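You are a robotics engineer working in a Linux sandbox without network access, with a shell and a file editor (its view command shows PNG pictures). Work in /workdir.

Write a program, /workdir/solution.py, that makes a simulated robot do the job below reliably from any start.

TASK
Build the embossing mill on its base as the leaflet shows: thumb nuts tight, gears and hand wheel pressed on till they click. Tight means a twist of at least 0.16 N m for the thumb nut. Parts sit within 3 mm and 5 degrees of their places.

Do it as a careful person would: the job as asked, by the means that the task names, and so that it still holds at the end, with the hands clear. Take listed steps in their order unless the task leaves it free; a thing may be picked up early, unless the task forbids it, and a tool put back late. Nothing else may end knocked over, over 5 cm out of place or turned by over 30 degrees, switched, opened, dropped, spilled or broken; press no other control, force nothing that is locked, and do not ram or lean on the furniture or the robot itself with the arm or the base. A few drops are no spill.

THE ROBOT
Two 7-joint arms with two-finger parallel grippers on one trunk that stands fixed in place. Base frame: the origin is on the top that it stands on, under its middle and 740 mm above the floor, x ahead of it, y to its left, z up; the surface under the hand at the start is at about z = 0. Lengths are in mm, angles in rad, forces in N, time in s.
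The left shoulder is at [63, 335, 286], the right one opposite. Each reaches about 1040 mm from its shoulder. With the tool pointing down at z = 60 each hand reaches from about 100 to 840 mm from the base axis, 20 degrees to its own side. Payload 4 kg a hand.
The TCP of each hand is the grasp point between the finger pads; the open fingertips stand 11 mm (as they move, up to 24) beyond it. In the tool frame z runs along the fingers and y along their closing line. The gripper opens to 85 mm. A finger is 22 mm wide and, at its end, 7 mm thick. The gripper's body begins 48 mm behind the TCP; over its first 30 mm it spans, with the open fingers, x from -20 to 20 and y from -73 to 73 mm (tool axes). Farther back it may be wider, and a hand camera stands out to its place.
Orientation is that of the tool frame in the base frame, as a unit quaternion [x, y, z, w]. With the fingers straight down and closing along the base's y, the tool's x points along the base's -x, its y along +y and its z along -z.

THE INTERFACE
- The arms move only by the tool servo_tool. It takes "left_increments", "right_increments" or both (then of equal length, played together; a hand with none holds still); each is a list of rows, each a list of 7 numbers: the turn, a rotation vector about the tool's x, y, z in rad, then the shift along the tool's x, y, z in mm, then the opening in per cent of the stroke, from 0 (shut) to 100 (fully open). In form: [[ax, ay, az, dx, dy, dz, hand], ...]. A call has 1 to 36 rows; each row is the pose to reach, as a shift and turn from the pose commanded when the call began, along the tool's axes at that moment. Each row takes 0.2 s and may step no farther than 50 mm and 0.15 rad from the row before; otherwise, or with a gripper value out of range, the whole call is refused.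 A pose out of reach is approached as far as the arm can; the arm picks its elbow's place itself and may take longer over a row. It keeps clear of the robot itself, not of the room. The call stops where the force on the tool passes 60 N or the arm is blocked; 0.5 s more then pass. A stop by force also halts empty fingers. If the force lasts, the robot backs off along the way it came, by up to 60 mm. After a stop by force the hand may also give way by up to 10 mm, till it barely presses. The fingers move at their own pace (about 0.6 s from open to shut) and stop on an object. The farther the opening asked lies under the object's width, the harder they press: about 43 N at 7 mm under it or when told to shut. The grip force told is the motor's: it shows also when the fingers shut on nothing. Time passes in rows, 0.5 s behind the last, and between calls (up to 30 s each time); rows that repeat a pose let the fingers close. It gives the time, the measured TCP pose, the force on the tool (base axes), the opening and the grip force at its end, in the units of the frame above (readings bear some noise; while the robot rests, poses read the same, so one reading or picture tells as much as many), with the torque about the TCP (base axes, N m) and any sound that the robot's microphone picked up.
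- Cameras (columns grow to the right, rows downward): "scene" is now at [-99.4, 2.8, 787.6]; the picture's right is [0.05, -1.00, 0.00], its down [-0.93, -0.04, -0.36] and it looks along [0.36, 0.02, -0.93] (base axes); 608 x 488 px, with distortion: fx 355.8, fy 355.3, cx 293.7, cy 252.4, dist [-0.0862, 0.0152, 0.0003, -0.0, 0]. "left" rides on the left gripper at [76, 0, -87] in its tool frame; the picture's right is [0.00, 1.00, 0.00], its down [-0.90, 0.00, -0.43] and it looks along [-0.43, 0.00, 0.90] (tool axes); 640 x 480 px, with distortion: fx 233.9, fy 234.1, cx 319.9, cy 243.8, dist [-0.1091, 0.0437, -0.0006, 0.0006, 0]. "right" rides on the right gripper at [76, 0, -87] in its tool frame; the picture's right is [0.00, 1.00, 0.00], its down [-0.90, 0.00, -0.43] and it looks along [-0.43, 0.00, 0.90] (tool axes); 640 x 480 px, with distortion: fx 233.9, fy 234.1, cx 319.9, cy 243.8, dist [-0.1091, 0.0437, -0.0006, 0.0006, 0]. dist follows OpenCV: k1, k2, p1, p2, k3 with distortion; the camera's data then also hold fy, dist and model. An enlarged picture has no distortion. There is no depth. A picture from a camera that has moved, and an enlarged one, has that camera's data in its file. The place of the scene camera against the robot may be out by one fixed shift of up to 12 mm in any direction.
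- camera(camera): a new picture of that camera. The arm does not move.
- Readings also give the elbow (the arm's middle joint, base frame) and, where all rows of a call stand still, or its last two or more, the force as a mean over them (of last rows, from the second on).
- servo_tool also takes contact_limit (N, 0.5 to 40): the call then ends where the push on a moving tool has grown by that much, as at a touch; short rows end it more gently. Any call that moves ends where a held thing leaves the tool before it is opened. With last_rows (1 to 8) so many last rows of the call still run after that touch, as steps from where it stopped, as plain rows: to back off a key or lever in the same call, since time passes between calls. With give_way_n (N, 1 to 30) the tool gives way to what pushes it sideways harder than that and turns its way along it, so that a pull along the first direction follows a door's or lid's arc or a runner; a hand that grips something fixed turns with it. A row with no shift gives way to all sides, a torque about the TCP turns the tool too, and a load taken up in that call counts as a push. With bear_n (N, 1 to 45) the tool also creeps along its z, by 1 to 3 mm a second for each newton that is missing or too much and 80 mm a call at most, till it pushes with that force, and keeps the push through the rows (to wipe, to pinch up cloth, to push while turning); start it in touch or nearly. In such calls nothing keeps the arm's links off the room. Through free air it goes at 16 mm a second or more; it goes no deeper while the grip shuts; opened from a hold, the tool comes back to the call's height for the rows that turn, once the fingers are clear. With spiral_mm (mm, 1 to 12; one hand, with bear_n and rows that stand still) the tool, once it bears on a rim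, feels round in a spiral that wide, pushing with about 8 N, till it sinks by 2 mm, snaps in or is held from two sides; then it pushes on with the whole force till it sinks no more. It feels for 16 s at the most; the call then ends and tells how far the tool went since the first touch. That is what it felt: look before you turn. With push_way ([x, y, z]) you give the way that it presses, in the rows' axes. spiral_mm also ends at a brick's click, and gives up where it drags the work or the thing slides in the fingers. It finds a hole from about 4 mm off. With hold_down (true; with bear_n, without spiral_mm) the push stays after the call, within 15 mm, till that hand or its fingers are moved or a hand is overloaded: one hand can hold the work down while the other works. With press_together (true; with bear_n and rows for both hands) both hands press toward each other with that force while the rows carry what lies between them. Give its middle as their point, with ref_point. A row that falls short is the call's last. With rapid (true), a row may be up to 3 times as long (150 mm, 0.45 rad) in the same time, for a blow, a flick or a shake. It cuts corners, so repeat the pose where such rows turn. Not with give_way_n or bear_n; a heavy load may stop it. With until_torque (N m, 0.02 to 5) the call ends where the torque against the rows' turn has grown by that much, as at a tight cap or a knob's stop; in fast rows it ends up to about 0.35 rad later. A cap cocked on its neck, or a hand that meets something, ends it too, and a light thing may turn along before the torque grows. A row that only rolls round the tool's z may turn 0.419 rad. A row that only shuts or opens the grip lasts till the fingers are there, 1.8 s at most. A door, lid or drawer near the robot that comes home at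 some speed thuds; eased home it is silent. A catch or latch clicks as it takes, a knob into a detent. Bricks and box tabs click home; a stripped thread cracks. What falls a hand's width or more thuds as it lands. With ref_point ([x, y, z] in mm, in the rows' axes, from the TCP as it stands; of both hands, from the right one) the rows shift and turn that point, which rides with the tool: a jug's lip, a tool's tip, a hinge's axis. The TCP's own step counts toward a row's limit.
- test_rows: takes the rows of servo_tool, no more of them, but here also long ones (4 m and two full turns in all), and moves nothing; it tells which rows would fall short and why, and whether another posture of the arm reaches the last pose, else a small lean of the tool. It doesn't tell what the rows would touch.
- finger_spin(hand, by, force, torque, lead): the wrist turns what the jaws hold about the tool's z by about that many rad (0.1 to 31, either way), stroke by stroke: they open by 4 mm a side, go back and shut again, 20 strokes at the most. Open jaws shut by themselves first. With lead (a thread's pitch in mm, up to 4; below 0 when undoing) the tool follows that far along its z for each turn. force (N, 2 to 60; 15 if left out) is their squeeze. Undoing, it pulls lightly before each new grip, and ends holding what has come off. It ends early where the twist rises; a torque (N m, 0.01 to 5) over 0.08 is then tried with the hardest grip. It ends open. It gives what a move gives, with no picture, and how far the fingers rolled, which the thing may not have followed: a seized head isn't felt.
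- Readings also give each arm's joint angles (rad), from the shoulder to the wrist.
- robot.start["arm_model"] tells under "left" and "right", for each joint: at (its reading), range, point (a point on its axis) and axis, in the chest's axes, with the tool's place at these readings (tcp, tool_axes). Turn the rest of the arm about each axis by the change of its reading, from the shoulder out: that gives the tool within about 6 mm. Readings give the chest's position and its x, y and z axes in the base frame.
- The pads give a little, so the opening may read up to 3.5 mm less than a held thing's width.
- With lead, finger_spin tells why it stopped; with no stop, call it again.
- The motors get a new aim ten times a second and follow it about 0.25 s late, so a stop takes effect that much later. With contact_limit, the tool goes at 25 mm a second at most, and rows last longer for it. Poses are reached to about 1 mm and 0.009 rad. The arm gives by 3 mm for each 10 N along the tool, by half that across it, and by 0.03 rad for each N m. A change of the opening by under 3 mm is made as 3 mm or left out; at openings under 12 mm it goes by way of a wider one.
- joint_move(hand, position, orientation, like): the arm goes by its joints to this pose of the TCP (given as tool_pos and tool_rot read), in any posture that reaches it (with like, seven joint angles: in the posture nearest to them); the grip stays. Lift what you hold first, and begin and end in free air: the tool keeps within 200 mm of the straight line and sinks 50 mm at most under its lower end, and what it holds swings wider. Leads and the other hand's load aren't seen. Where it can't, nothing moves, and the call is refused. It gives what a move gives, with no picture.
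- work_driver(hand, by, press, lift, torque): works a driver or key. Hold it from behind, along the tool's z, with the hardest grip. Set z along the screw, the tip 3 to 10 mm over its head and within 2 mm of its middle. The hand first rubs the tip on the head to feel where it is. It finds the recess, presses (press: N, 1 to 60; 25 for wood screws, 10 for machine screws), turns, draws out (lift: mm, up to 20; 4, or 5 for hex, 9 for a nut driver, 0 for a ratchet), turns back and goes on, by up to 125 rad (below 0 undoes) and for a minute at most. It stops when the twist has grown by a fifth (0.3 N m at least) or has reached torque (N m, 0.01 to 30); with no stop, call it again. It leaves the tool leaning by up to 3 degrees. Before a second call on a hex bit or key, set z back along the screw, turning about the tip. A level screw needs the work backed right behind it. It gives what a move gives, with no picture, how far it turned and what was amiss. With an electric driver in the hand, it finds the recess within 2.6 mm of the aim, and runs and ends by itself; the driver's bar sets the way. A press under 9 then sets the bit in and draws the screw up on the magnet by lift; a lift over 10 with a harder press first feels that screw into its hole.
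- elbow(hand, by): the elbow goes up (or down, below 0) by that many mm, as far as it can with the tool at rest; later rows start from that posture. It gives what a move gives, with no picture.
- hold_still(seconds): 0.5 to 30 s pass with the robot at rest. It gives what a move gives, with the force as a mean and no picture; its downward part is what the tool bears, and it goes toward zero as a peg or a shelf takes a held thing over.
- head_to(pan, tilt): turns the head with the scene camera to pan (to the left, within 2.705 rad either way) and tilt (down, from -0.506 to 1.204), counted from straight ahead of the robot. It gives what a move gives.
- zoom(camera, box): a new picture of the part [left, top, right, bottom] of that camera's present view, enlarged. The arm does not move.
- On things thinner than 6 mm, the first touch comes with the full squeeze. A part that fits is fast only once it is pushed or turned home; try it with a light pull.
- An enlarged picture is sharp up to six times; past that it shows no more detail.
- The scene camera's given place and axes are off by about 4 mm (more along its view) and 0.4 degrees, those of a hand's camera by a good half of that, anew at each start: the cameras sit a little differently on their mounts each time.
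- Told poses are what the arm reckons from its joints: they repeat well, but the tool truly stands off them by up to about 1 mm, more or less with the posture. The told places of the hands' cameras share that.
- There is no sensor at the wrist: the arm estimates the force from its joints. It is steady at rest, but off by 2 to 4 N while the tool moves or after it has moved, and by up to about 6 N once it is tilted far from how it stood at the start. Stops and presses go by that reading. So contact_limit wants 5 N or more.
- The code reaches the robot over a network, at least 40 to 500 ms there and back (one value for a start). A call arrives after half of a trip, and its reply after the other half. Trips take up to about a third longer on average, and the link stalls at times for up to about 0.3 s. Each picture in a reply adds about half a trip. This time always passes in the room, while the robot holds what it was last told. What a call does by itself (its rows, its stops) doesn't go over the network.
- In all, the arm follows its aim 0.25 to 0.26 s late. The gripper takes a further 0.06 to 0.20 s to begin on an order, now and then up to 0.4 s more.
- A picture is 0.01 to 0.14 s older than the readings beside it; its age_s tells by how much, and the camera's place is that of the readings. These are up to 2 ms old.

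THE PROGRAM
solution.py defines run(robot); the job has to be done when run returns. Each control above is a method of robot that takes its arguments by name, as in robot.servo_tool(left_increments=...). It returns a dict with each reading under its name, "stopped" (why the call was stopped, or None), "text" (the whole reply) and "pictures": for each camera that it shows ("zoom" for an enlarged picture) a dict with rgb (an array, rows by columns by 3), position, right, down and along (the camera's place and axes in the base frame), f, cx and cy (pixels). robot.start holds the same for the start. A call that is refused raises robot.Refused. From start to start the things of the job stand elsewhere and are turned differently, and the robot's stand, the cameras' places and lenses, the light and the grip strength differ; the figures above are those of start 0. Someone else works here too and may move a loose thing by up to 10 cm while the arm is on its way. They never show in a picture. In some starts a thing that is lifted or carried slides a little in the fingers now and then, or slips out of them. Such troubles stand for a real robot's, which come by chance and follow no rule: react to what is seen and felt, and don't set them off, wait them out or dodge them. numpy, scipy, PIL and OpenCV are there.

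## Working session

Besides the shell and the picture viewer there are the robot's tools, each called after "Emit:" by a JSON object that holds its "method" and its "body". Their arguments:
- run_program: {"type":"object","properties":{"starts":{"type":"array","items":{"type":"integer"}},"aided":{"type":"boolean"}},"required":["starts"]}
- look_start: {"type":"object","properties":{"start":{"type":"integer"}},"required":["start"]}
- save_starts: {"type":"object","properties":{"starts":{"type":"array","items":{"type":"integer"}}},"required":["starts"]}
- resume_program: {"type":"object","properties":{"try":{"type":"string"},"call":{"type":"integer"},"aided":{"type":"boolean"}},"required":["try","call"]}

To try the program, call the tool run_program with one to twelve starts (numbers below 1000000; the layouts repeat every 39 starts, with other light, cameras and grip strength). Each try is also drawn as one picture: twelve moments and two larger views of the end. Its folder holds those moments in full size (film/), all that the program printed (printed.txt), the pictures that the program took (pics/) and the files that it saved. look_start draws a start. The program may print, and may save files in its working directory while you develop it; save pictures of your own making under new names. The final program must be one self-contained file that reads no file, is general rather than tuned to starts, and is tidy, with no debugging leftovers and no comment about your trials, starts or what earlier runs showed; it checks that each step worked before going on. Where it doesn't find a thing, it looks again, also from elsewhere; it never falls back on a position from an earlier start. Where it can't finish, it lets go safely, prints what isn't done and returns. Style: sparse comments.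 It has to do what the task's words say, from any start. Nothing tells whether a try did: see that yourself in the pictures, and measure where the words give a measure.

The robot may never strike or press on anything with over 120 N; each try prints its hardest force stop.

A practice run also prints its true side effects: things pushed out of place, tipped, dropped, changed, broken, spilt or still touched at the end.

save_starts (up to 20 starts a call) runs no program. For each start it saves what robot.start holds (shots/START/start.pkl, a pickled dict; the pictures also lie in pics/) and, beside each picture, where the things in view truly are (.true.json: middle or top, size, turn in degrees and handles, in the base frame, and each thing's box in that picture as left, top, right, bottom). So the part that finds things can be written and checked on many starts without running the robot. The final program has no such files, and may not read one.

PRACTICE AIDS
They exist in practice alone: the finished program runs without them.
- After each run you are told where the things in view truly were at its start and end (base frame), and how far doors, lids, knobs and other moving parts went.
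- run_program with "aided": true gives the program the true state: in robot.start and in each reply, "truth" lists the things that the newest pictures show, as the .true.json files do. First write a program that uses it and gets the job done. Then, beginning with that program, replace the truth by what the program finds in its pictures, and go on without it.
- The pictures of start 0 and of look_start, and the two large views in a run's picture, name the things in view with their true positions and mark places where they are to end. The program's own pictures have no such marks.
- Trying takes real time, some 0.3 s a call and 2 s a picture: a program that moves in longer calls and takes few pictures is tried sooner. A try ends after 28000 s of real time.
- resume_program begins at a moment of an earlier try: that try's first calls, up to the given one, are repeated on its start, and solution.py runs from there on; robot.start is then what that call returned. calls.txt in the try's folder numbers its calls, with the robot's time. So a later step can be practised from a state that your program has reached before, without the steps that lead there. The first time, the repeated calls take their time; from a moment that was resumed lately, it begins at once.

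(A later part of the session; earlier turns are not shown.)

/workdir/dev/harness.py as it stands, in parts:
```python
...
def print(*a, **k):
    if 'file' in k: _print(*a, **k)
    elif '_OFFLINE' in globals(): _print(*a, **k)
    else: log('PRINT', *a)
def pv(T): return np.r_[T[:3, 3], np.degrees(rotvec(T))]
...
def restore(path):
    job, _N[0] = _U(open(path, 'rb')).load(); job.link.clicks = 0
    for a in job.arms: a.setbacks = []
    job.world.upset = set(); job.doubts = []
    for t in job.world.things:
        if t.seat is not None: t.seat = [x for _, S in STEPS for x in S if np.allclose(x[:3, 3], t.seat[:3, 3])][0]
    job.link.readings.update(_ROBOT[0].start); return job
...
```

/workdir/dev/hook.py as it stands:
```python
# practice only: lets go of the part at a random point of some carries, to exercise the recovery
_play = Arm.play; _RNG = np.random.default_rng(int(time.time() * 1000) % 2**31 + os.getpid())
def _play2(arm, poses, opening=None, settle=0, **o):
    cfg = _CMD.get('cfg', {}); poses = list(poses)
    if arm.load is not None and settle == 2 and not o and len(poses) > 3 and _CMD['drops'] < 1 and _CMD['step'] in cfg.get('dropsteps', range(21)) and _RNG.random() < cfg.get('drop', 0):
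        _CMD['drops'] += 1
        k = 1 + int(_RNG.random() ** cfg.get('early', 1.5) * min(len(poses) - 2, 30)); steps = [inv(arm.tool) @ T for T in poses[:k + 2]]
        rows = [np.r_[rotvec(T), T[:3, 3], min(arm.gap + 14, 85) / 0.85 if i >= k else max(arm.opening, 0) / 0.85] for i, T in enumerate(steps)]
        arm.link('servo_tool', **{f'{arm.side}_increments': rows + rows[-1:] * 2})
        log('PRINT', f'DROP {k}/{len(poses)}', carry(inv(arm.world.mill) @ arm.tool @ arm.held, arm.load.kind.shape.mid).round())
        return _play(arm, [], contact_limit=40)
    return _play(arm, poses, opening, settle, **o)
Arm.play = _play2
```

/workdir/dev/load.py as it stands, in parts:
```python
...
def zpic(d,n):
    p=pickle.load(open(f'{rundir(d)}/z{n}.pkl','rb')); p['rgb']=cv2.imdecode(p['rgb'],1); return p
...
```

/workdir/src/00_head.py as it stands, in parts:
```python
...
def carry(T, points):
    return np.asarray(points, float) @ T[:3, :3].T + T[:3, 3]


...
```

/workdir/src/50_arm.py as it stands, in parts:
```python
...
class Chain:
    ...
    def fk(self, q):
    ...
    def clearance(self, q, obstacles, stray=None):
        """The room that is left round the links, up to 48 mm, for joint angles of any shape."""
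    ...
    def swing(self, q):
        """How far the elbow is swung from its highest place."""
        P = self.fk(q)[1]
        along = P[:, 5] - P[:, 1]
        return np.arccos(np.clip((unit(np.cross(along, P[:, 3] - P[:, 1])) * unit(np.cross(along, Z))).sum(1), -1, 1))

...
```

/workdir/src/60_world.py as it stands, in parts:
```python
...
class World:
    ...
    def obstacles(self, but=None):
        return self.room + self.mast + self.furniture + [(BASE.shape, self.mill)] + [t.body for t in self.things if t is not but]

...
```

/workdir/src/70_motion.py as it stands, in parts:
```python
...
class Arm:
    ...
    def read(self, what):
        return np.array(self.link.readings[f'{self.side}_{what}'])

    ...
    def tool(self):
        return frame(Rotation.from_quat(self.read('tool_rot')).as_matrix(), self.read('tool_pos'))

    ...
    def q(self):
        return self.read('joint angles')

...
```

```bash
cd /workdir && cat dev/harness.py dev/main_steps.py dev/load.py; cat dev/l; cat dev/s
```

```text
# ======== dev harness
import pickle, time, os, traceback, sys
np.set_printoptions(precision=2, suppress=True, linewidth=200)
_LOG = sys.stdout if '_OFFLINE' in globals() else open('log.txt', 'w'); _N = [0]; _T0 = time.time(); _S = [0.0]; _ROBOT = [None]; _CMD = {}
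def log(*a):
    print(f'[{_N[0]} {_S[0]:.0f}s r{time.time()-_T0:.0f}]', *a, file=_LOG, flush=True)
_print = print
def print(*a, **k):
    if 'file' in k: _print(*a, **k)
    elif '_OFFLINE' in globals(): _print(*a, **k)
    else: log('PRINT', *a)
def pv(T): return np.r_[T[:3, 3], np.degrees(rotvec(T))]
_call = Link.__call__
def _logged(self, control, **arguments):
    try: r = _call(self, control, **arguments)
    except Trouble as e: log('REFUSED', e); raise
    _N[0] += 1; _S[0] = r.get('time_s', _S[0])
    hard = [l for l in r.get('text', '').split('\n') if 'hardest' in l]
    if hard and hard != _CMD.get('hard'): _CMD['hard'] = hard; log('PRINT', 'LEAN', hard[0][-8:])
    if _N[0] > _CMD.get('cap', 1e9) or time.time() > _CMD.get('tcap', 1e18): raise RuntimeError('CAP')
    if control == 'zoom':
        p = dict(r['pictures']['zoom']); p['rgb'] = cv2.imencode('.jpg', p['rgb'], [1, 97])[1]; p['readings'] = {k: v for k, v in self.readings.items() if k not in ('pictures', 'text', 'arm_model')}
        pickle.dump(p, open(f'z{_N[0]}.pkl', 'wb')); log('zoom', arguments['camera'], arguments['box'])
    else:
        h = arguments.get('hand') or ('left' if 'left_increments' in arguments else 'right')
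        n = len(arguments.get(h + '_increments', ()))
        R = self.readings
        M = frame(Rotation.from_quat(R[h + '_tool_rot']).as_matrix(), R[h + '_tool_pos'])
        if n and not r['stopped'] and h in _CMD and 'bear_n' not in arguments: row = arguments[h + '_increments'][-1]; _CMD[h] = _CMD[h] @ shift(row[3:6]) @ turn(row[:3])
        else: _CMD[h] = M
        err = np.r_[(M - _CMD[h])[:3, 3], np.degrees(rotvec(M @ inv(_CMD[h])))].round(1)
        log(control, h, n, {k: v for k, v in arguments.items() if 'increments' not in k and k not in ('hand', 'position', 'orientation')}, R[h + '_tool_pos'], 'gap', R[h + '_finger_gap'], 'F', R[h + '_wrist_force'], 'err', err, 'STOP ' + r['stopped'] if r['stopped'] else '', ('HEARD ' + str(r['heard'])) if r.get('heard') else '')
        if control not in ('servo_tool',) or r['stopped'] or set(arguments) - {h + '_increments', 'contact_limit'} or 'click' in r['text'] or 'thud' in r['text']: log('   text:', ' | '.join(l for l in r['text'].split('\n') if not l.startswith(('left_', 'right_', 'chest', 'head', 'time_s'))))
    return r
Link.__call__ = _logged
class _P(pickle.Pickler):
    def persistent_id(self, o):
        if o is _ROBOT[0]: return '@robot'
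        if isinstance(o, np.ndarray):
            for i, (_, seats) in enumerate(STEPS):
                for j, x in enumerate(seats):
                    if x is o: return f'STEPS[{i}][1][{j}]'
        if isinstance(o, (type, Kind, Shape)):
            for k, v in globals().items():
                if v is o: return k
class _U(pickle.Unpickler):
    def persistent_load(self, k): return _ROBOT[0] if k == '@robot' else eval(k)
def save(job, name):
    job.link.readings.pop('pictures', None)
    _P(open(name + '.ck', 'wb')).dump((job, _N[0])); log('CKPT', name, 'call', _N[0])
def restore(path):
    job, _N[0] = _U(open(path, 'rb')).load(); job.link.clicks = 0
    for a in job.arms: a.setbacks = []
    job.world.upset = set(); job.doubts = []
    for t in job.world.things:
        if t.seat is not None: t.seat = [x for _, S in STEPS for x in S if np.allclose(x[:3, 3], t.seat[:3, 3])][0]
    job.link.readings.update(_ROBOT[0].start); return job
_update = World.update
def _upd(self, views, near, reach, *a, **k):
    if '_OFFLINE' not in globals(): _P(open(f'w{_N[0]}.ck', 'wb')).dump((self, near, reach, a))
    seen = _update(self, views, near, reach, *a, **k)
    log('update', len(self.loose), 'STRAY' * bool(a and a[0]), [(t.kind.name, *t.middle.round(1).tolist(), round(float(np.degrees(np.arctan2(t.pose[1, 0], t.pose[0, 0])))), f'r{t.kind.rest_of(t.pose)}t{np.degrees(np.arccos(np.clip(t.pose[2, 2], -1, 1))):.0f}', round(float(t.score), 2)) for t in seen])
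    return seen
World.update = _upd

_trace = World.trace
def _tr(self, views, kind, *a):
    if '_OFFLINE' not in globals(): _P(open(f't{_N[0]}.ck', 'wb')).dump((self, kind, len(views), a))
    t0 = time.time(); seen = _trace(self, views, kind, *a)
    log('trace', kind.name, len(views), [(*t.middle.round(1).tolist(), f'r{t.kind.rest_of(t.pose)}t{np.degrees(np.arccos(np.clip(t.pose[2, 2], -1, 1))):.0f}', round(float(t.score), 2)) for t in seen], f'({time.time()-t0:.0f}s)')
    return seen
World.trace = _tr

def _wrap(cls, name, fmt):
    f = getattr(cls, name)
    def g(self, *a, **k):
        t = time.time(); r = f(self, *a, **k); log(name, fmt(self, r, *a, **k), f'({time.time()-t:.1f}s)'); return r
    setattr(cls, name, g)
_wrap(Job, 'choose', lambda s, r, *a: r[0] and (r[0].thing.kind.name, r[0].arm.side, round(float(r[0].cost), 2), 'grasp', pv(r[0].grasp.pose), 'tilt', round(float(np.degrees(np.arccos(np.clip(-(r[0].thing.pose @ r[0].grasp.pose)[2, 2], -1, 1))))), 'open', r[0].opening, 'rel', round(float(r[0].release), 1), 'RELOCATE' if r[1] is None else r[1][:3, 3]))
_sl = Arm.sight_load
def _sl2(arm):
    h = arm.held; r = _sl(arm); c = arm.load.kind.shape.mid
    log('sight_load', r if r is None else np.round(r, 2), 'moved', carry(arm.held, c) - carry(h, c), np.degrees(rotvec(arm.held @ inv(h))), 'at', carry(arm.held, c)); return r
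Arm.sight_load = _sl2
_sh = Job.shove
def _sh2(job, t): log('PRINT', 'SHOVE', t.middle); return _sh(job, t)
Job.shove = _sh2
_se = Job.search
def _se2(job, *a): log('PRINT', 'SEARCH'); return _se(job, *a)
Job.search = _se2
_ts = Screwing.take_square
def _ts2(f): log('PRINT', 'SQUARE', pv(inv(f.arm.held))); return _ts(f)
Screwing.take_square = _ts2
_wrap(Fitting, 'sight_seat', lambda s, r, *a: (pv(inv(s.world.mill @ s.seat) @ s.place), 'part', pv(inv(s.place) @ s.arm.tool @ s.arm.held @ inv(s.plan.twin))))
_wrap(Fitting, 'advance', lambda s, r, *a: (r, a, 'part', pv(inv(s.place) @ s.arm.tool @ s.arm.held @ inv(s.plan.twin))))
_wrap(Fitting, 'offset', lambda s, r: (s.kind.name, round(float(r[0]), 2), pv(r[1])))
_wrap(Fitting, 'push', lambda s, r, *a: ('felt', round(float(s.felt), 1)))
_pr = Arm.press
def _pr2(arm, *a, **k):
    r = _pr(arm, *a, **k); log('pressed', round(float(r), 2), 'moment', arm.read('moment')); return r
Arm.press = _pr2
if os.path.exists('/workdir/dev/hook.py') and '_OFFLINE' not in globals(): exec(open('/workdir/dev/hook.py').read())
_fg = Thing.orient
def _fg2(t, views, earlier, *a):
    p = t.pose; _fg(t, views, earlier, *a)
    if earlier and earlier[0] is t and angle(p, t.pose) > 1: log('PRINT', 'FLIPPED in hand', round(float(t.sure), 1))
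Thing.orient = _fg2
def run(robot):
    _ROBOT[0] = robot
    cfg = eval(open('/workdir/dev/cfg.txt').read())
    try:
        if cfg.get('from'): job = restore('/workdir/runs/' + cfg['from'] + '.ck')
        else:
            job = Job(robot); job.prepare(); save(job, 'prepared')
            log('mill', pv(job.world.mill), 'bench', job.world.bench.ravel(), 'corr', [pv(c.correction) for c in (job.arms[0].camera, job.arms[1].camera, job.head)])
        if not cfg.get('from'): log('===== 0 way'); _CMD.update(cfg=cfg, step=0, drops=0); job.make_way(); save(job, 'p0')
        n = 0
        for kind, seats in STEPS:
            for k in range(len(seats)):
                n += 1
                if n > cfg.get('upto', 20): return
                if n in cfg.get('skip', ()) or len(job.open_seats(seats)) < len(seats) - k: continue
                log('=====', n, kind.name); _CMD.update(cap=_N[0] + cfg.get('cap', 220), tcap=min(time.time() + cfg.get('tcap', 1500), _T0 + cfg.get('total', 7200)), step=n, cfg=cfg, drops=0)
                log('RESULT', job.fit(kind, job.open_seats(seats))); save(job, f'p{n}')
        job.clear_hands(); log('DONE'); _print('DONE', _T0, time.time())
    except Exception:
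        log(traceback.format_exc()); _print('EXC', traceback.format_exc()[-150:], _T0, time.time())
import sys,pickle,glob,time,json
for f in sorted(glob.glob('/workdir/src/*.py')): exec(compile(open(f).read(),f,'exec'))
sys.path.insert(0,'/workdir/dev'); from mont import mont
np.set_printoptions(precision=2,suppress=True,linewidth=160)
def L(n,d='runs/007_start5'): return pickle.load(open(f'/workdir/{d}/{n}.pkl','rb'))
def draw(v,items,k=1.0,others=()):
    im=cv2.resize(v.image[:,:,::-1].astype(np.uint8),None,fx=k,fy=k,interpolation=cv2.INTER_CUBIC)
    for shape,T in items:
        e=shape.outline(carry(inv(T),v.eye)); W=carry(T,e[:,:3]); W=W[v.shows(W,others)]
        for u in v.project(W): cv2.circle(im,tuple((((u+.5)*k-.5)*8).astype(int)),6,(0,0,255) ,-1,cv2.LINE_AA,3)
    return im
def fakezoom(p,box=None):
    H,W=p['rgb'].shape[:2]; box=np.array(box if box is not None else (0,0,W,H),float)
    K=np.array([[p['f'],0,p['cx']],[0,p['fy'],p['cy']],[0,0,1]]); k=W/(box[2]-box[0])
    K2=np.array([[p['f']*k,0,(p['cx']-box[0])*k],[0,p['f']*k,(p['cy']-box[1])*k],[0,0,1]])
    m=cv2.initUndistortRectifyMap(K,np.array(p['dist']),None,K2,(W,int((box[3]-box[1])*k)),cv2.CV_32FC1)
    q={n:p[n] for n in('position','right','down','along')}; q.update(f=K2[0,0],cx=K2[0,2],cy=K2[1,2],rgb=cv2.remap(p['rgb'],*m,cv2.INTER_CUBIC))
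    return q
PAL=dict(wood=(60,110,160),plate=(200,255,255),bench=(200,150,100),white=(255,255,255),grey=(150,150,150),steel=(120,120,120),black=(0,0,0),green=(0,200,0),red=(0,0,255),brass=(0,120,160),yellow=(0,255,255),blue=(255,0,0),pink=(255,0,255))
def classes(c):
    n=list(c.fits)[:-1]; i=np.argmax([c.fits[k] for k in n],0); return np.array([PAL[k] for k in n],np.uint8)[i]

_OFFLINE=1
exec(open('/workdir/dev/harness.py').read())
class _R:
    start={}
    class Refused(Exception): pass
_ROBOT[0]=_R()
def rundir(s): return s if '/' in str(s) else sorted(glob.glob(f'/workdir/runs/*_start{s}'))[-1]
def zpic(d,n):
    p=pickle.load(open(f'{rundir(d)}/z{n}.pkl','rb')); p['rgb']=cv2.imdecode(p['rgb'],1); return p
def zview(job,d,n,cam,mill=True):
    p=zpic(d,n); job.link.readings.update(p['readings']); w=job.world
    c=job.head if cam=='scene' else [a for a in job.arms if a.side==cam][0].camera
    return View(p,c.correction,w.mast+[b for a in job.arms for b in a.bodies()]+(w.furniture+w.built)*mill)
def wview(d,n,cam,ck='prepared'):
    """job with the world as it was before the update that followed call n, and that view"""
    d='runs/'+d; job=restore(f'{d}/{ck}.ck'); w,near,reach,a=_U(open(f'{d}/w{n}.ck','rb')).load(); job.world=w
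    for t in w.things:
        if t.seat is not None: t.seat = [x for _, S in STEPS for x in S if np.allclose(x[:3, 3], t.seat[:3, 3])][0]
    for x in job.arms: x.world=w
    return job,zview(job,d,n,cam),near,reach
#!/bin/bash
# dev/l RUN FROM TO [width] [grep -v pattern]
grep -v '] zoom' /workdir/runs/$1/log.txt | sed -e 's/np.float64//g; s/np.float32//g; s/array//g; s/  */ /g; s/servo_tool/sv/; s/contact_limit/cl/; s/err \[[^]]*\]//; s/the force on the tool changed.*/CONTACT/; s/; the commanded pose is now the measured one//' | sed -e 's/^\[\([0-9]*\) [0-9]*s r[0-9]*\]/\1/' | awk -v a=${2:-0} -v b=${3:-9999} '($1+0>=a && $1+0<=b) || ($1+0==0 && b==9999)' | grep -v "text:" | grep -v "${5:-zzzz}" | cut -c1-${4:-190}
#!/usr/bin/env python3
# per-step summary: dev/s RUN [width]
import sys,glob,re
W=int(sys.argv[2]) if len(sys.argv)>2 else 400
for d in sorted(glob.glob('/workdir/runs/'+sys.argv[1]+('' if '_' in sys.argv[1] else '*'))):
    print('##',d.split('/')[-1]); cur=[]; name=''
    def flush():
        if cur: print(' ',(name+': '+' '.join(cur))[:W])
    for l in open(d+'/log.txt'):
        m=re.match(r'\[(\d+) (\d+)s r(\d+)\] (.*)',l)
        if not m:
            if re.match(r'\S*(Error|Hopeless|Trouble)',l): cur.append('!!'+l.strip()[-70:])
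            continue
        n,t=m[1],m[4]
        if t.startswith('====='): flush(); cur=[]; name=f'{t[6:14]}@{n}'
        elif t.startswith('PRINT'): cur.append(f'[{n} '+re.sub(r'the |; trying.*|feed table |side cheek |thumb nut |\w+ bearing |pressure pad ','',t[6:])[:40]+']')
        elif 'RELOCATE' in t and (not cur or cur[-1]!='RELOC'): cur.append('RELOC')
        elif t.startswith('sight_load'):
            v=[float(x) for x in re.findall(r'-?\d+\.\d*',t)]
            if v[0]<0.55 or max(abs(v[1]),abs(v[3]),abs(v[5]))>4: cur.append(f'SL{n}({v[0]} {v[1]:.0f},{v[3]:.0f},{v[5]:.0f}d)')
        elif t.startswith('offset'):
            v=[float(x) for x in re.findall(r'-?\d+\.\d*',t)]
            if v[0]<0.5 or max(abs(v[1]),abs(v[2]),abs(v[3]+.8),abs(v[4])/1.5,abs(v[5])/1.5)>1.8: cur.append(f'OFF{n}{v[:6]}')
        elif 'spiral_mm' in t: cur.append('sp')
        elif t.startswith('RESULT False'): cur.append('FALSE')
        elif 'thud' in t and 'HEARD' in t: cur.append(f'thud{n}')
    flush()
```

```bash
cd /workdir && tail -60 runs/033_start61/log.txt | cut -c1-330
```

```text
[423 1611s r2960] servo_tool right 1 {} [296.5, -39.8, 55.8] gap 45.2 F [0.4, -0.4, -0.7] err [-0.5  0.1  1.3 -0.   0.  -0. ]  
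[424 1612s r2962] servo_tool right 1 {'contact_limit': 40} [296.5, -39.9, 55.8] gap 16.0 F [0.5, -0.6, -0.9] err [-0.5 -0.   1.3  0.1 -0.1 -0. ]  
[425 1614s r2964] servo_tool right 6 {'contact_limit': 7} [297.0, -13.0, 55.4] gap 16.0 F [0.9, -2.0, -0.2] err [-0.4  0.8  0.8  0.1 -0.1 -0. ]  
[426 1615s r2973] servo_tool right 3 {'bear_n': 24, 'push_way': array([ 0.49, -0.01,  0.87])} [297.0, -8.9, 55.4] gap 16.0 F [-0.6, -19.7, 1.3] err [ 0.  0.  0.  0. -0.  0.]  
[426 1615s r2973]    text: right joints allow a turn about the tool's z of: [5.934, -2.967]
[426 1615s r2973] pressed 4.1 moment [ 0.27  0.13 -0.19]
[427 1616s r2987] servo_tool right 3 {'bear_n': 35, 'push_way': array([ 0.49, -0.02,  0.87])} [297.0, -7.8, 55.8] gap 16.3 F [-0.9, -33.9, 4.6] err [ 0.  0.  0. -0.  0.  0.]  HEARD snap
[427 1616s r2987]    text: right joints allow a turn about the tool's z of: [5.934, -2.967] | heard: snap
[427 1616s r2987] pressed 1.1 moment [ 0.45  0.18 -0.06]
[428 1618s r3004] servo_tool right 2 {'contact_limit': 20} [297.0, -25.5, 56.1] gap 16.0 F [0.3, 0.1, -0.8] err [-0.  14.3  0.3  0.6 -0.2  0.2]  
[429 1620s r3005] servo_tool right 2 {'contact_limit': 20} [296.9, -40.5, 55.1] gap 16.0 F [0.5, 0.6, -1.2] err [-0.1 13.7 -0.9  0.6 -0.2  0.2]  
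[429 1620s r3005] push ('felt', -4.8) (46.0s)
[429 1620s r3005] RESULT True
[429 1620s r3005] CKPT p19 call 429
[429 1620s r3005] ===== 20 hand wheel
[429 1620s r3007] choose ('hand wheel', 'right', 4.46, 'grasp', array([  3.33,   3.33,  24.01, 157.23,  65.13, -27.6 ]), 'tilt', 20, 'open', 72, 'rel', 0.0, array([  0., -95.,  54.])) (1.8s)
[430 1622s r3010] servo_tool right 1 {} [296.2, -39.9, 90.3] gap 16.0 F [0.5, 0.5, -1.0] err [-0.9 13.9 -0.6  0.4 -0.1  0.2]  
[431 1624s r3011] servo_tool right 1 {'contact_limit': 40} [296.4, -39.8, 89.9] gap 72.4 F [0.4, 0.3, -0.8] err [-0.7 14.  -1.   0.5 -0.2  0.2]  
[432 1628s r3015] servo_tool right 19 {} [295.8, -198.9, 109.9] gap 72.4 F [2.6, -0.3, 0.4] err [-0.4 13.6 -2.   0.6 -0.4  0.3]  
[433 1628s r3016] zoom right [122   0 511 291]
[433 1628s r3016] update 1  [('hand wheel', 293.9, -202.8, 20.7, 29, 'r0t0', 1.63)]
[433 1628s r3018] choose ('hand wheel', 'right', 3.13, 'grasp', array([  4.09,   2.36,  24.  , 166.51,  44.62, -29.3 ]), 'tilt', 20, 'open', 72, 'rel', 0.0, array([  0., -95.,  54.])) (2.0s)
[434 1632s r3021] servo_tool right 4 {} [297.1, -199.4, 44.2] gap 72.4 F [1.8, 0.3, 0.1] err [ 0.6 13.5 -3.1  0.4 -0.   0.4]  
[435 1634s r3023] servo_tool right 1 {'contact_limit': 9} [296.7, -198.2, 25.3] gap 72.4 F [2.2, 0.8, -0.6] err [ 0.8 14.1 -2.5  0.5 -0.2  0.4]  
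[436 1635s r3024] servo_tool right 1 {'contact_limit': 40} [296.8, -198.1, 25.6] gap 55.7 F [2.0, 1.0, -0.1] err [ 0.9 14.2 -2.2  0.4 -0.2  0.5]  
[437 1635s r3025] zoom right [234 225 400 350]
[437 1635s r3026] sight_load 0.73 moved [ 0.04 -1.08  0.85] [-0.31 -0.35 -1.35] at [-3.16 -1.16  6.27]
[438 1640s r3035] servo_tool right 18 {} [319.4, -46.0, 171.6] gap 55.7 F [0.0, -0.5, -2.4] err [-0.9 13.   0.3  0.5 -0.2  0.1]  
[439 1645s r3043] servo_tool right 17 {} [309.9, -20.1, 179.0] gap 55.7 F [-0.7, 0.2, -0.6] err [-0.9 12.8 -0.8  0.7 -0.1  0.2]  
[440 1647s r3046] servo_tool right 5 {} [300.8, -46.5, 57.9] gap 55.7 F [0.5, -0.7, 0.6] err [-0.5 14.2 -1.   0.6 -0.2  0.2]  
[441 1647s r3047] zoom right [233 224 397 348]
[441 1647s r3048] sight_load 0.77 moved [-1.5   1.02  1.25] [0.09 0.06 0.  ] at [-4.66 -0.14  7.52]
[442 1647s r3050] zoom right [146  40 493 300]
[442 1647s r3050] sight_seat (array([ 0.1 , -0.5 ,  0.03,  0.01,  0.02,  0.03]), 'part', array([  0.06,  -1.53,  35.26,  -0.03,  -0.03, -14.9 ])) (2.0s)
[443 1649s r3053] servo_tool right 4 {} [299.3, -34.5, 60.7] gap 55.7 F [0.7, -1.0, -1.0] err [-0.3 13.9 -0.3  0.6 -0.1  0.2]  
[444 1651s r3066] servo_tool right 7 {'contact_limit': 8} [299.2, -10.7, 60.2] gap 55.7 F [-0.2, 0.0, -0.7] err [-0.4 14.5  0.   0.7 -0.   0.3]  
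[444 1651s r3066] advance (True, (0, 5, 4, 8), 'part', array([ 0.  ,  0.12, -0.55,  0.08,  0.08, -0.11])) (13.0s)
[445 1652s r3074] servo_tool right 1 {'contact_limit': 40} [299.2, -10.9, 60.1] gap 63.3 F [-0.1, 0.0, -0.4] err [-0.4 14.3 -0.1  0.7 -0.   0.3]  
[446 1654s r3075] servo_tool right 2 {} [299.8, -47.5, 59.8] gap 63.3 F [-0.4, 0.4, -1.3] err [ 0.4 14.2 -0.9  0.7  0.   0.3]  
[447 1655s r3076] servo_tool right 2 {} [296.3, -67.7, 51.8] gap 63.3 F [1.3, 0.0, -0.2] err [ 0.3 14.6 -0.9  0.6 -0.1  0.2]  
[448 1656s r3077] servo_tool right 1 {'contact_limit': 40} [296.2, -67.7, 51.9] gap 16.0 F [1.3, 0.2, -0.1] err [ 0.2 14.6 -0.8  0.6 -0.2  0.1]  
[449 1658s r3079] servo_tool right 8 {'contact_limit': 7} [296.1, -31.6, 51.4] gap 16.0 F [0.7, -0.8, -1.2] err [-0.3 14.9 -0.7  0.5 -0.3  0.2]  
[450 1660s r3087] servo_tool right 3 {'bear_n': 24, 'push_way': array([ 0.34, -0.  ,  0.94])} [296.7, -26.0, 51.7] gap 16.3 F [-2.0, -20.3, 2.6] err [0. 0. 0. 0. 0. 0.]  HEARD snap
[450 1660s r3087]    text: right joints allow a turn about the tool's z of: [6.109, -2.793] | heard: snap
[450 1660s r3087] pressed 5.6 moment [ 0.65 -0.02 -0.38]
[451 1662s r3101] servo_tool right 2 {'contact_limit': 20} [296.4, -60.4, 51.4] gap 16.0 F [0.8, 0.5, -2.0] err [-0.3  7.6 -0.3  0.1 -0.2  0.1]  
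[452 1663s r3102] PRINT LEAN ar: 33 N
[452 1663s r3102] servo_tool right 2 {'contact_limit': 20} [292.1, -64.6, 51.0] gap 16.0 F [1.1, 0.3, -0.7] err [-4.6 10.9 -0.7  0.1  0.1  1. ]  
[453 1664s r3103] PRINT LEAN ar: 52 N
[453 1664s r3103] servo_tool right 2 {'contact_limit': 20} [289.3, -65.9, 50.7] gap 16.0 F [0.6, -0.4, -1.1] err [-7.3 12.9 -1.   0.3  0.2  1.4]  
[453 1664s r3103] push ('felt', -4.6) (28.2s)
[453 1664s r3103] RESULT True
[453 1664s r3103] CKPT p20 call 453
[454 1666s r3105] PRINT LEAN ar: 57 N
[454 1666s r3105] servo_tool right 2 {} [287.2, -64.9, 55.6] gap 16.0 F [0.5, -0.9, -0.8] err [ 0.  0.  0.  0. -0. -0.] STOP stopped in row 2 (right hand): the arm was blocked (upper arm on something outside); the commanded pose is now the measured one 
[454 1666s r3105]    text: right joints allow a turn about the tool's z of: [3.142, -2.967] | the right upper arm leant on something, up to 62 N | hardest press of base, trunk or arm so far: 57 N | stops so far: 1 | stopped in row 2 (right hand): the arm was blocked (upper arm on something outside); the commanded pose is now the
[455 1667s r3108] servo_tool right 2 {} [287.0, -65.4, 146.1] gap 16.0 F [0.1, -0.1, -1.4] err [-0.2 -0.5 -0.6 -0.2  0.  -0.3]  
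[456 1676s r3116] servo_tool right 36 {} [647.6, -334.2, 743.9] gap 16.0 F [2.1, 0.0, -0.3] err [-2.3 -2.5 -0.6 -0.  -0.2 -0.3]  
[457 1677s r3118] servo_tool right 4 {} [616.8, -328.6, 692.2] gap 16.0 F [3.4, 0.2, 0.0] err [-1.9 -2.3 -0.8  0.3 -0.3 -0.4]  
[457 1677s r3118] DONE
```

```bash
cd /workdir && cat > /tmp/t61.py <<'E'
exec(open('dev/load.py').read())
job=restore('runs/033_start61/p20.ck'); w=job.world
print('mill',pv(w.mill),'bench',w.bench.ravel())
arm=job.arms[1]
print(arm.q, arm.tool[:3,3], job.link.readings['right_elbow'], arm.chain.fk(arm.q)[1][0])
print('clear',arm.chain.clearance(arm.q,arm.obstacles()),'lims',arm.chain.lo,arm.chain.hi)
print('wall y', carry(w.mill,(0,w.bench[0][1],0)), carry(w.mill,(-200,w.bench[0][1],0)))
for n in (433,437,441,442):
    r=zpic('runs/033_start61',n)['readings']; q=np.array(r['right_joint angles']); print(n,q,r['right_elbow'],r['right_tool_pos'],arm.chain.clearance(q,arm.obstacles()),arm.chain.swing(q[None]))
E
OMP_NUM_THREADS=1 python3 /tmp/t61.py; ls runs/033_start61 | grep -v '^[zw][0-9]' ; ls runs/033_start61/film; tail -12 runs/033_start61/calls.txt | cut -c1-300
```

```text
mill [297.14 109.27   0.05  -0.04   0.01  -0.03] bench [-347.53 -598.68  451.21  599.44]
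[-0.26  1.22 -0.18  2.35  1.66 -0.99  0.11] [289.3 -65.9  50.7] [440.0, -435.0, 432.1] [[  59.9  -330.    157.6 ]
 [  58.58 -335.21  285.9 ]
 [ 248.05 -391.14  358.65]
 [ 440.28 -434.8   432.36]
 [ 364.09 -381.28  245.84]
 [ 324.64 -357.15  150.52]
 [ 305.59 -199.76   96.46]]
clear -7.566208898257912 lims [-3.05 -2.2  -3.05  0.03 -3.05 -2.04 -3.05] [3.05 2.2  3.05 2.53 3.05 2.04 3.05]
wall y [ 296.81 -489.42    0.42] [  96.81 -489.3     0.45]
433 [ 0.23  0.55 -0.64  2.09  0.52  1.01 -0.03] [273.1, -288.0, 645.9] [295.8, -198.9, 109.9] 48.0 [0.34]
437 [ 0.3   0.75 -0.5   2.12  0.62  0.8  -0.25] [334.1, -252.0, 594.9] [296.8, -198.1, 25.6] 48.0 [0.35]
441 [-0.19  1.2  -0.19  2.26  1.72 -1.03 -0.28] [443.1, -408.0, 440.8] [300.8, -46.5, 57.9] 19.12515249379254 [0.22]
442 [-0.19  1.2  -0.19  2.26  1.72 -1.03 -0.28] [443.1, -408.0, 440.8] [300.8, -46.5, 57.9] 19.12515249379254 [0.22]
calls.txt
film
film.png
log.txt
p0.ck
p1.ck
p10.ck
p11.ck
p12.ck
p13.ck
p14.ck
p15.ck
p16.ck
p17.ck
p18.ck
p19.ck
p2.ck
p20.ck
p3.ck
p4.ck
p5.ck
p6.ck
p7.ck
p8.ck
p9.ck
pics
prepared.ck
printed.txt
solution.py
t102.ck
t111.ck
t120.ck
t130.ck
00_0s.png
01_26s.png
02_112s.png
03_145s.png
04_184s.png
05_302s.png
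06_388s.png
07_548s.png
08_724s.png
09_999s.png
10_1591s.png
11_1677s.png
446 1653.5 s servo_tool
447 1654.7 s servo_tool
448 1656.0 s servo_tool
449 1658.2 s servo_tool
450 1659.5 s servo_tool
451 1662.0 s servo_tool
452 1663.2 s servo_tool
453 1664.3 s servo_tool
454 1665.6 s servo_tool
455 1667.4 s servo_tool
456 1675.9 s servo_tool
457 1677.3 s servo_tool
```

```bash
cd /workdir && grep -n "=====" runs/033_start68/log.txt | tail -4; awk '/===== 18/,/===== 19/' runs/033_start68/log.txt | grep -v '] zoom' | cut -c1-260; cat src/00_head.py src/30_parts.py
```

```text
668:[395 1348s r2270] ===== 17 thumb nut
721:[424 1579s r2597] ===== 18 yellow gear
746:[439 1609s r2681] ===== 19 blue gear
782:[460 1657s r2829] ===== 20 hand wheel
[424 1579s r2597] ===== 18 yellow gear
[424 1579s r2601] choose ('yellow gear', 'left', 5.34, 'grasp', array([   6.53,    0.  ,   25.26,    0.  , -135.01,   -0.  ]), 'tilt', 45, 'open', 56.4, 'rel', 0.0, array([  0., -83.,  94.])) (3.7s)
[425 1584s r2606] servo_tool left 1 {'contact_limit': 40} [268.0, 40.0, 190.6] gap 56.8 F [-1.1, 1.4, -2.3] err [-0.6 -0.2 -0.  -0.  -0.   0. ]  
[426 1588s r2609] servo_tool left 13 {} [212.6, -298.8, 111.5] gap 56.8 F [-0.8, -0.3, -3.2] err [-0.5  0.2  0.6 -0.   0.2 -0.2]  
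[427 1588s r2611] update 3  [('blue gear', 164.2, -198.6, 6.3, 11, 'r0t0', 1.69), ('yellow gear', 205.4, -299.8, 6.5, 8, 'r0t0', 1.57)]
[427 1588s r2614] choose ('yellow gear', 'left', 4.03, 'grasp', array([   6.53,   -0.  ,   25.26,    0.  , -135.01,    0.  ]), 'tilt', 45, 'open', 56.4, 'rel', 0.0, array([  0., -83.,  94.])) (2.7s)
[428 1592s r2618] servo_tool left 2 {} [211.9, -298.8, 42.7] gap 56.8 F [-0.6, 0.2, -0.7] err [-0.7  0.2  0.9 -0.4  0.  -0.2]  
[429 1594s r2619] servo_tool left 1 {'contact_limit': 9} [211.7, -299.4, 25.8] gap 56.8 F [-1.4, 0.9, -2.1] err [-1.1 -0.4  0.9 -0.2 -0.2 -0.1]  
[430 1596s r2622] servo_tool left 1 {'contact_limit': 40} [211.9, -299.2, 25.6] gap 38.5 F [-1.2, 0.9, -1.7] err [-0.9 -0.2  0.7 -0.1 -0.3 -0.2]  
[431 1596s r2623] sight_load 0.96 moved [0.37 0.73 0.  ] [ 0.11  0.04 -0.06] at [-8.55  0.73 18.33]
[432 1601s r2633] servo_tool left 18 {} [292.3, -41.5, 107.9] gap 38.5 F [-2.5, -1.0, -3.3] err [-0.5  0.4  0.4 -0.  -0.3 -0.1]  
[433 1602s r2635] servo_tool left 4 {} [301.0, -27.4, 100.4] gap 38.5 F [-2.4, 1.0, -1.3] err [ 0.   0.  -0.  -0.2  0.1 -0.4]  
[434 1602s r2637] sight_load 0.94 moved [-1.49 -0.7   0.8 ] [-0.02 -0.94  0.05] at [-10.04   0.02  19.13]
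[435 1602s r2638] sight_seat (array([-0.62, -0.48, -2.76,  0.04,  0.04,  0.05]), 'part', array([ 1.89,  0.41, 31.51,  0.69, -0.47, -0.52])) (1.6s)
[436 1604s r2641] servo_tool left 3 {} [298.4, -12.6, 100.6] gap 38.5 F [-3.8, 0.4, -2.9] err [-0.7  0.3  0.5  0.   0.1 -0.3]  
[437 1606s r2658] servo_tool left 6 {'contact_limit': 8} [299.5, 2.6, 100.4] gap 38.5 F [-3.4, -3.1, -2.0] err [-0.3 -1.3  0.8 -0.3  0.1 -0. ]  
[437 1606s r2659] advance (True, (0, 5, 4, 8), 'part', array([ 0.25,  0.11,  1.63, -0.34,  0.27, -0.02])) (17.7s)
[438 1608s r2669] servo_tool left 1 {'contact_limit': 40} [299.6, 3.7, 100.2] gap 46.0 F [-2.3, -0.3, -1.9] err [-0.2 -0.2  0.6 -0.3  0.1 -0. ]  
[439 1609s r2671] servo_tool left 2 {} [299.8, -24.6, 99.8] gap 46.0 F [-2.2, 0.4, -2.5] err [-0.2 -0.2  0.4 -0.3  0.1 -0. ]  
[439 1609s r2681] RESULT False
[439 1609s r2681] CKPT p18 call 439
[439 1609s r2681] ===== 19 blue gear
"""Builds the embossing mill: finds each part, plans a grasp that also suits its seat, fits it and checks it."""
import collections
import contextlib
import copy
import functools
import itertools

import cv2
import numpy as np
from numpy import pi
from numpy.linalg import inv, norm
from scipy.optimize import least_squares
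from scipy.spatial import cKDTree
from scipy.spatial.transform import Rotation

X, Y, Z = np.eye(3)


class Trouble(Exception):
    """A step did not work; it may be tried again."""


class Hopeless(Exception):
    """Every way to go on has been tried."""


@contextlib.contextmanager
def excused():
    try:
        yield
    except Trouble as trouble:
        print(f'{trouble}; trying another way')


def frame(R=np.eye(3), p=(0, 0, 0)):
    T = np.eye(4)
    T[:3, :3], T[:3, 3] = R, p
    return T


def shift(*p):
    return frame(p=np.ravel(p))


def turn(vector):
    return frame(Rotation.from_rotvec(vector).as_matrix())


def nudge(x):
    return shift(x[:3]) @ turn(x[3:6])


def carry(T, points):
    return np.asarray(points, float) @ T[:3, :3].T + T[:3, 3]


def unit(v):
    return v / norm(v, axis=-1, keepdims=True)


def rotvec(T):
    return Rotation.from_matrix(T[..., :3, :3]).as_rotvec()


def angle(A, B):
    """By how much two poses are turned against each other."""
    return np.arccos(np.clip(((A[..., :3, :3] * B[..., :3, :3]).sum((-1, -2)) - 1) / 2, -1, 1))


def apart(A, B):
    return norm(A[..., :3, 3] - B[..., :3, 3], axis=-1)


def between(A, B, t):
    return frame(A[:3, :3], A[:3, 3] + t * (B[:3, 3] - A[:3, 3])) @ turn(t * rotvec(inv(A) @ B))


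def spaced(lo, hi, step):
    n = max(1, int(round((hi - lo) / step)))
    return lo + (np.arange(n) + 0.5) * (hi - lo) / n


# ---------------------------------------------------------------- the kit
# Mill frame: origin under the middle of the base, x along the feed, y along the rollers, the gears at -y.

PLATE, POST_TOP, PEG_TOP, LOWER_AXIS, UPPER_AXIS, TOOTH = 14.0, 144.0, 34.0, 54.0, 94.0, 2 * pi / 22
THREAD, PITCH, TWIST, CRADLE_HEIGHT = 8.0, 1.25, 0.24, 6.0
POSTS = [(x, y) for y in (70, -70) for x in (30, -30)]
TRIANGLE = np.array([[0, -94, PLATE], [8, -85, PLATE], [-8, -85, PLATE]])
HALF_TURN = [np.eye(4), turn(Z * pi)]


def rolls(axis, n):
    return [turn(axis * 2 * pi * k / n) for k in range(n)]


class Pinch:
    """Two opposite faces, or lines, that the pads can take: their middle, closing axis, width and extent."""

    def __init__(self, middle, axis, width, half, pose=np.eye(4)):
        grid = np.stack(np.meshgrid(*[spaced(-h, h, 1.5) for h in half]), -1).reshape(-1, 3)
        self.points, self.axis, self.width = carry(pose, grid + middle), pose[:3, :3] @ axis, width


def box_pinches(solid):
    return [Pinch(solid.mid, axis, 2 * solid.half @ axis, solid.half * (1 - axis)) for axis in np.eye(3) if solid.half @ axis < 36]


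def disc_pinches(radius, z, flat, collar=0.0):
    across = [Pinch(Z * np.mean(z), Y, 2 * radius, (flat, 0, np.ptp(z) / 2), T) for T in rolls(Z, 24)[:12]]
    return across + [Pinch(Z * (np.mean(z) - collar / 2), Z, np.ptp(z) + collar, (0.7 * radius, 0.7 * radius, 0))]


class Kind:
    """A sort of part. twins: turns that leave it as good on its seat; rests: how it can lie: the usual way,
    a quarter turn from it, the others; span: the turn after which it looks the same lying the usual way;
    entry: its way out of the seat until it is free; drop: how far above the seat it may be let go;
    bare: how far the fingertips should stay above its underside; levels: the heights it lies at, the usual one first."""

    def __init__(self, name, colour, shape, pinches=(), twins=HALF_TURN, rests=(), span=pi, entry=0.0, drop=0.0, trim='steel',
                 lookalikes=HALF_TURN[:1], bare=1.5, levels=(0,), mark=None):
        self.name, self.colour, self.trim, self.shape, self.pinches = name, colour, trim, shape, pinches
        self.twins, self.span, self.entry, self.drop, self.lookalikes, self.bare = twins, span, entry, drop, lookalikes, bare
        self.round, self.detail, self.levels, self.mark, self.rests = len(twins) > 20, shape, levels, mark, []
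        for vector in [0 * Z, *rests]:
            T = turn(vector) @ shift(-shape.mid)
            self.rests.append(shift(0, 0, -carry(T, shape.corners)[:, 2].min()) @ T)

    def rest_of(self, pose):
        return int(np.argmax([max((rest @ T)[2, :3] @ pose[2, :3] for T in self.twins) for rest in self.rests]))

    def laid(self, rest):
        """The poses in this rest that differ by more than a turn about the vertical."""
        return list({tuple(np.round((self.rests[rest] @ T)[2, :3], 2) + 0): self.rests[rest] @ T for T in self.twins}.values())

    def height(self, pose):
        return max(carry(pose, s.corners())[:, 2].max() for s in self.shape.solids if s.painted)


class Groove:
    """What tells a bar's top from its other faces."""
    axis = Z

    def __init__(self, body, cuts, lips):
        self.shape = Shape([Solid(*zip(body.lo, body.hi), edged=False)], cuts, lips)
        self.mistakes = np.array([shift(body.mid) @ T @ shift(-body.mid) for T in rolls(X, 4 if np.ptp(body.half[1:]) < 3 else 2)])

    def shown(self, view, pose):
        """Above zero where its edges show, below where they are missing."""
        *_, clear, offset, scale = find_edges(view, self.shape, pose, 1.5)
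        sideways = norm(np.cross(pose[:3, 0], unit(pose[:3, 3] - view.eye)))
        return (np.sqrt(clear) * np.exp(-(offset / max(scale, 1.3)) ** 2) - 0.52).sum() * min(sideways / 0.5, scale / 2, 1) ** 2


class Stub:
    """What tells a roller's ends apart."""
    axis, mistakes = Y, np.array(HALF_TURN)

    def __init__(self, end):
        self.end, self.body, self.stubless = end, Shape([axle(16.3, 59)]), Shape([axle(16.3, 59), axle(6, 83)])

    def shown(self, view, pose):
        """Above zero where its place has the journal's colour, below where it has that of the background."""
        eye, along, colours = carry(inv(pose), view.eye), spaced(85, self.end + 1, 1.5), []
        for ys, offsets, rest in ((along, (-2, 0, 2), self.stubless), (along, (-12, -9, 9, 12), self.stubless), (range(67, 82), (-3, 0, 3), self.body)):
            points = (np.outer(ys, -Y)[:, None] + np.outer(offsets, unit(np.cross(Y, eye)))).reshape(-1, 3)
            points = carry(pose, points[~rest.hides(1.5 * points - 0.5 * eye, eye, 0.5)])
            points = points[view.shows(points)]
            if len(points) < 4:
                return 0.0
            colours.append(np.median(shades(view.sample(view.project(points)[None])[0]), 0) / (0.5, 0.04, 0.04))
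        stub, beside, journal = colours
        return norm(stub - beside) - norm(stub - journal)


def bar(name, colour, height, grooves, flips, **more):
    body = Solid(42, 10, (0, height))
    cuts = [rod(4.7, (0, height), x) for x in (-30, 30)] + [axle(6.3, 10, z) for z in grooves]
    lips = [segment((x, -10, z), (x, 10, z), 2, 1.5) for x in (-6.3, 6.3) for z in grooves]
    twins = HALF_TURN + [shift(0, 0, height) @ turn(X * pi) @ T for T in HALF_TURN if flips]
    rests = [Y * pi / 2, X * pi / 2] + [X * pi] * (not flips)
    return Kind(name, colour, Shape([body], cuts, lips), box_pinches(body), twins, rests, mark=None if flips else Groove(body, cuts[2:], lips), **more)


def roller(name, colour, end, **more):
    ends = [axle(6, (59, 83), painted=False), axle(6, (-83, -59), painted=False), axle(4.5, (-end, -83), painted=False)]
    leans = [turn(Y * a) for a in (0, 0.17, -0.17, 0.34, -0.34)]
    pinches = [Pinch(0 * X, X, 31.2, (0, 45, 0), T) for T in leans]
    return Kind(name, colour, Shape([axle(16.3, 59)] + ends), pinches, leans, span=2 * pi, lookalikes=HALF_TURN,
                levels=(CRADLE_HEIGHT - 0.6, -0.6), mark=Stub(end), **more)


def gear(name, colour, entry):
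    angles = (np.arange(22)[:, None] * TOOTH + [-0.09, -0.035, 0.035, 0.09]).ravel()
    rim = np.tile([18, 21.5, 21.5, 18], 22)[:, None] * np.c_[np.cos(angles), np.sin(angles), 0 * angles]
    shape = Shape([rod(21.3, (0, 12), edged=False)], [rod(4.9, (0, 12))], [polygon(rim + Z * z, 2) for z in (0, 12)])
    return Kind(name, colour, shape, disc_pinches(20.2, (0, 12), 4.5), rolls(Z, 22), [X * pi / 2], TOOTH, entry, lookalikes=rolls(Z, 44)[:2])


def base_shape():
    solids = [Solid(79.6, 94.6, (0, PLATE))]
    for x, y in POSTS:
        a, b = np.sign([x, y])
        solids += [rod(4, (PLATE, POST_TOP - 2), x, y, painted=False), rod(2.9, (POST_TOP - 2, POST_TOP), x, y, painted=False),
                   rod(4, (PLATE, PEG_TOP - 3), 50 * a, 36 * b, painted=False), rod(5, (PLATE, 16), 68 * a, 83 * b, painted=False)]
    return Shape(solids, step=3)


TABLE_TOP, TABLE_FOOT, HANDLE = Solid(27, 57, (48, 55)), Solid(14, 48, (0, 24)), Solid(8, 25, (8, 32), painted=False)
BASE = Kind('base', 'plate', base_shape())
LEAFLET = Shape([Solid((-8, 25), 211, (0, 297), edged=False), Solid((25, 110), 150, (50, 200), edged=False)])
FEED_TABLE = Kind('feed table', 'grey', Shape([TABLE_TOP, Solid(6, 48, (24, 48)), TABLE_FOOT], step=3),
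                  [box_pinches(TABLE_TOP)[0], box_pinches(TABLE_FOOT)[0], Pinch(27.5 * Z, Z, 55, (14, 28, 0))],
                  rests=[X * np.arctan(48 / 9), Y * np.arctan(48 / 13), X * pi], entry=PEG_TOP - PLATE, drop=2)
FEED_TABLE.detail = Shape([TABLE_TOP], lines=[segment((-22, y, 55), (22, y, 55), 7) for y in range(-50, 51, 10)], step=2.5)
CHEEK = bar('side cheek', 'green', 40, [40], False, entry=POST_TOP - PLATE, drop=8)
WHITE_BEARING = bar('white bearing', 'white', 40, [0, 40], True, entry=POST_TOP - 54, drop=4)
BLACK_BEARING = bar('black bearing', 'black', 18, [0], False, entry=POST_TOP - 94, drop=12)
PAD = bar('pressure pad', 'red', 8, [], True, entry=POST_TOP - 112, drop=4)
PLAIN_ROLLER = roller('plain roller', 'steel', 113, entry=22, drop=22)
PATTERNED_ROLLER = roller('patterned roller', 'brass', 95, entry=16, drop=3)
BRIDGE = Kind('top bridge', 'green', Shape([Solid(42, 82, (0, 8)), HANDLE], [rod(4.7, (0, 8), x, y) for x, y in POSTS], step=3),
              box_pinches(HANDLE)[:1], entry=POST_TOP - 120, drop=2, trim='black')
NUT = Kind('thumb nut', 'brass', Shape([rod(12.8, (6, 18)), rod(8.2, (0, 6))], [rod(4.35, (0, 18))]),
           disc_pinches(12.8, (6, 18), 2, 6), rolls(Z, 24), [X * pi / 2, X * pi], span=0.01, entry=POST_TOP - 128, bare=4.5)
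YELLOW_GEAR, BLUE_GEAR = gear('yellow gear', 'yellow', 12), gear('blue gear', 'blue', 30)
WHEEL = Kind('hand wheel', 'pink', Shape([rod(28, (4, 18)), rod(9, (0, 4)), rod(3.7, (18, 24), 19, edged=False, painted=False),
                                          rod(6.8, (24, 40), 19, painted=False)], [rod(4.9, (0, 18))]),
             disc_pinches(28, (4, 18), 3), rolls(Z, 24), [Y * pi / 2, Y * (pi + 0.5)], span=2 * pi, entry=18, trim='black')


def on_shaft(y, z):
    return shift(0, y, z) @ turn(X * pi / 2)


STEPS = [
    (FEED_TABLE, [shift(x, 0, PLATE) for x in (50, -50)]),
    (CHEEK, [shift(0, y, PLATE) for y in (70, -70)]),
    (PLAIN_ROLLER, [shift(0, 0, LOWER_AXIS)]),
    (WHITE_BEARING, [shift(0, y, 54) for y in (70, -70)]),
    (PATTERNED_ROLLER, [shift(0, 0, UPPER_AXIS)]),
    (BLACK_BEARING, [shift(0, y, 94) for y in (70, -70)]),
    (PAD, [shift(0, y, 112) for y in (70, -70)]),
    (BRIDGE, [shift(0, 0, 120)]),
    (NUT, [shift(x, y, 128) for x, y in POSTS]),
    (YELLOW_GEAR, [on_shaft(-83, UPPER_AXIS) @ turn(Z * TOOTH / 2)]),
    (BLUE_GEAR, [on_shaft(-83, LOWER_AXIS)]),
    (WHEEL, [on_shaft(-95, LOWER_AXIS)]),
]
CRADLE = Shape([Solid(54, 52, (0, CRADLE_HEIGHT), edged=False)] +
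               [Solid((x - 4, x + 4), (y - 6, y + 6), (0, 9), edged=False) for x in (-52, -20, 20, 52) for y in (-40, 40)])
```

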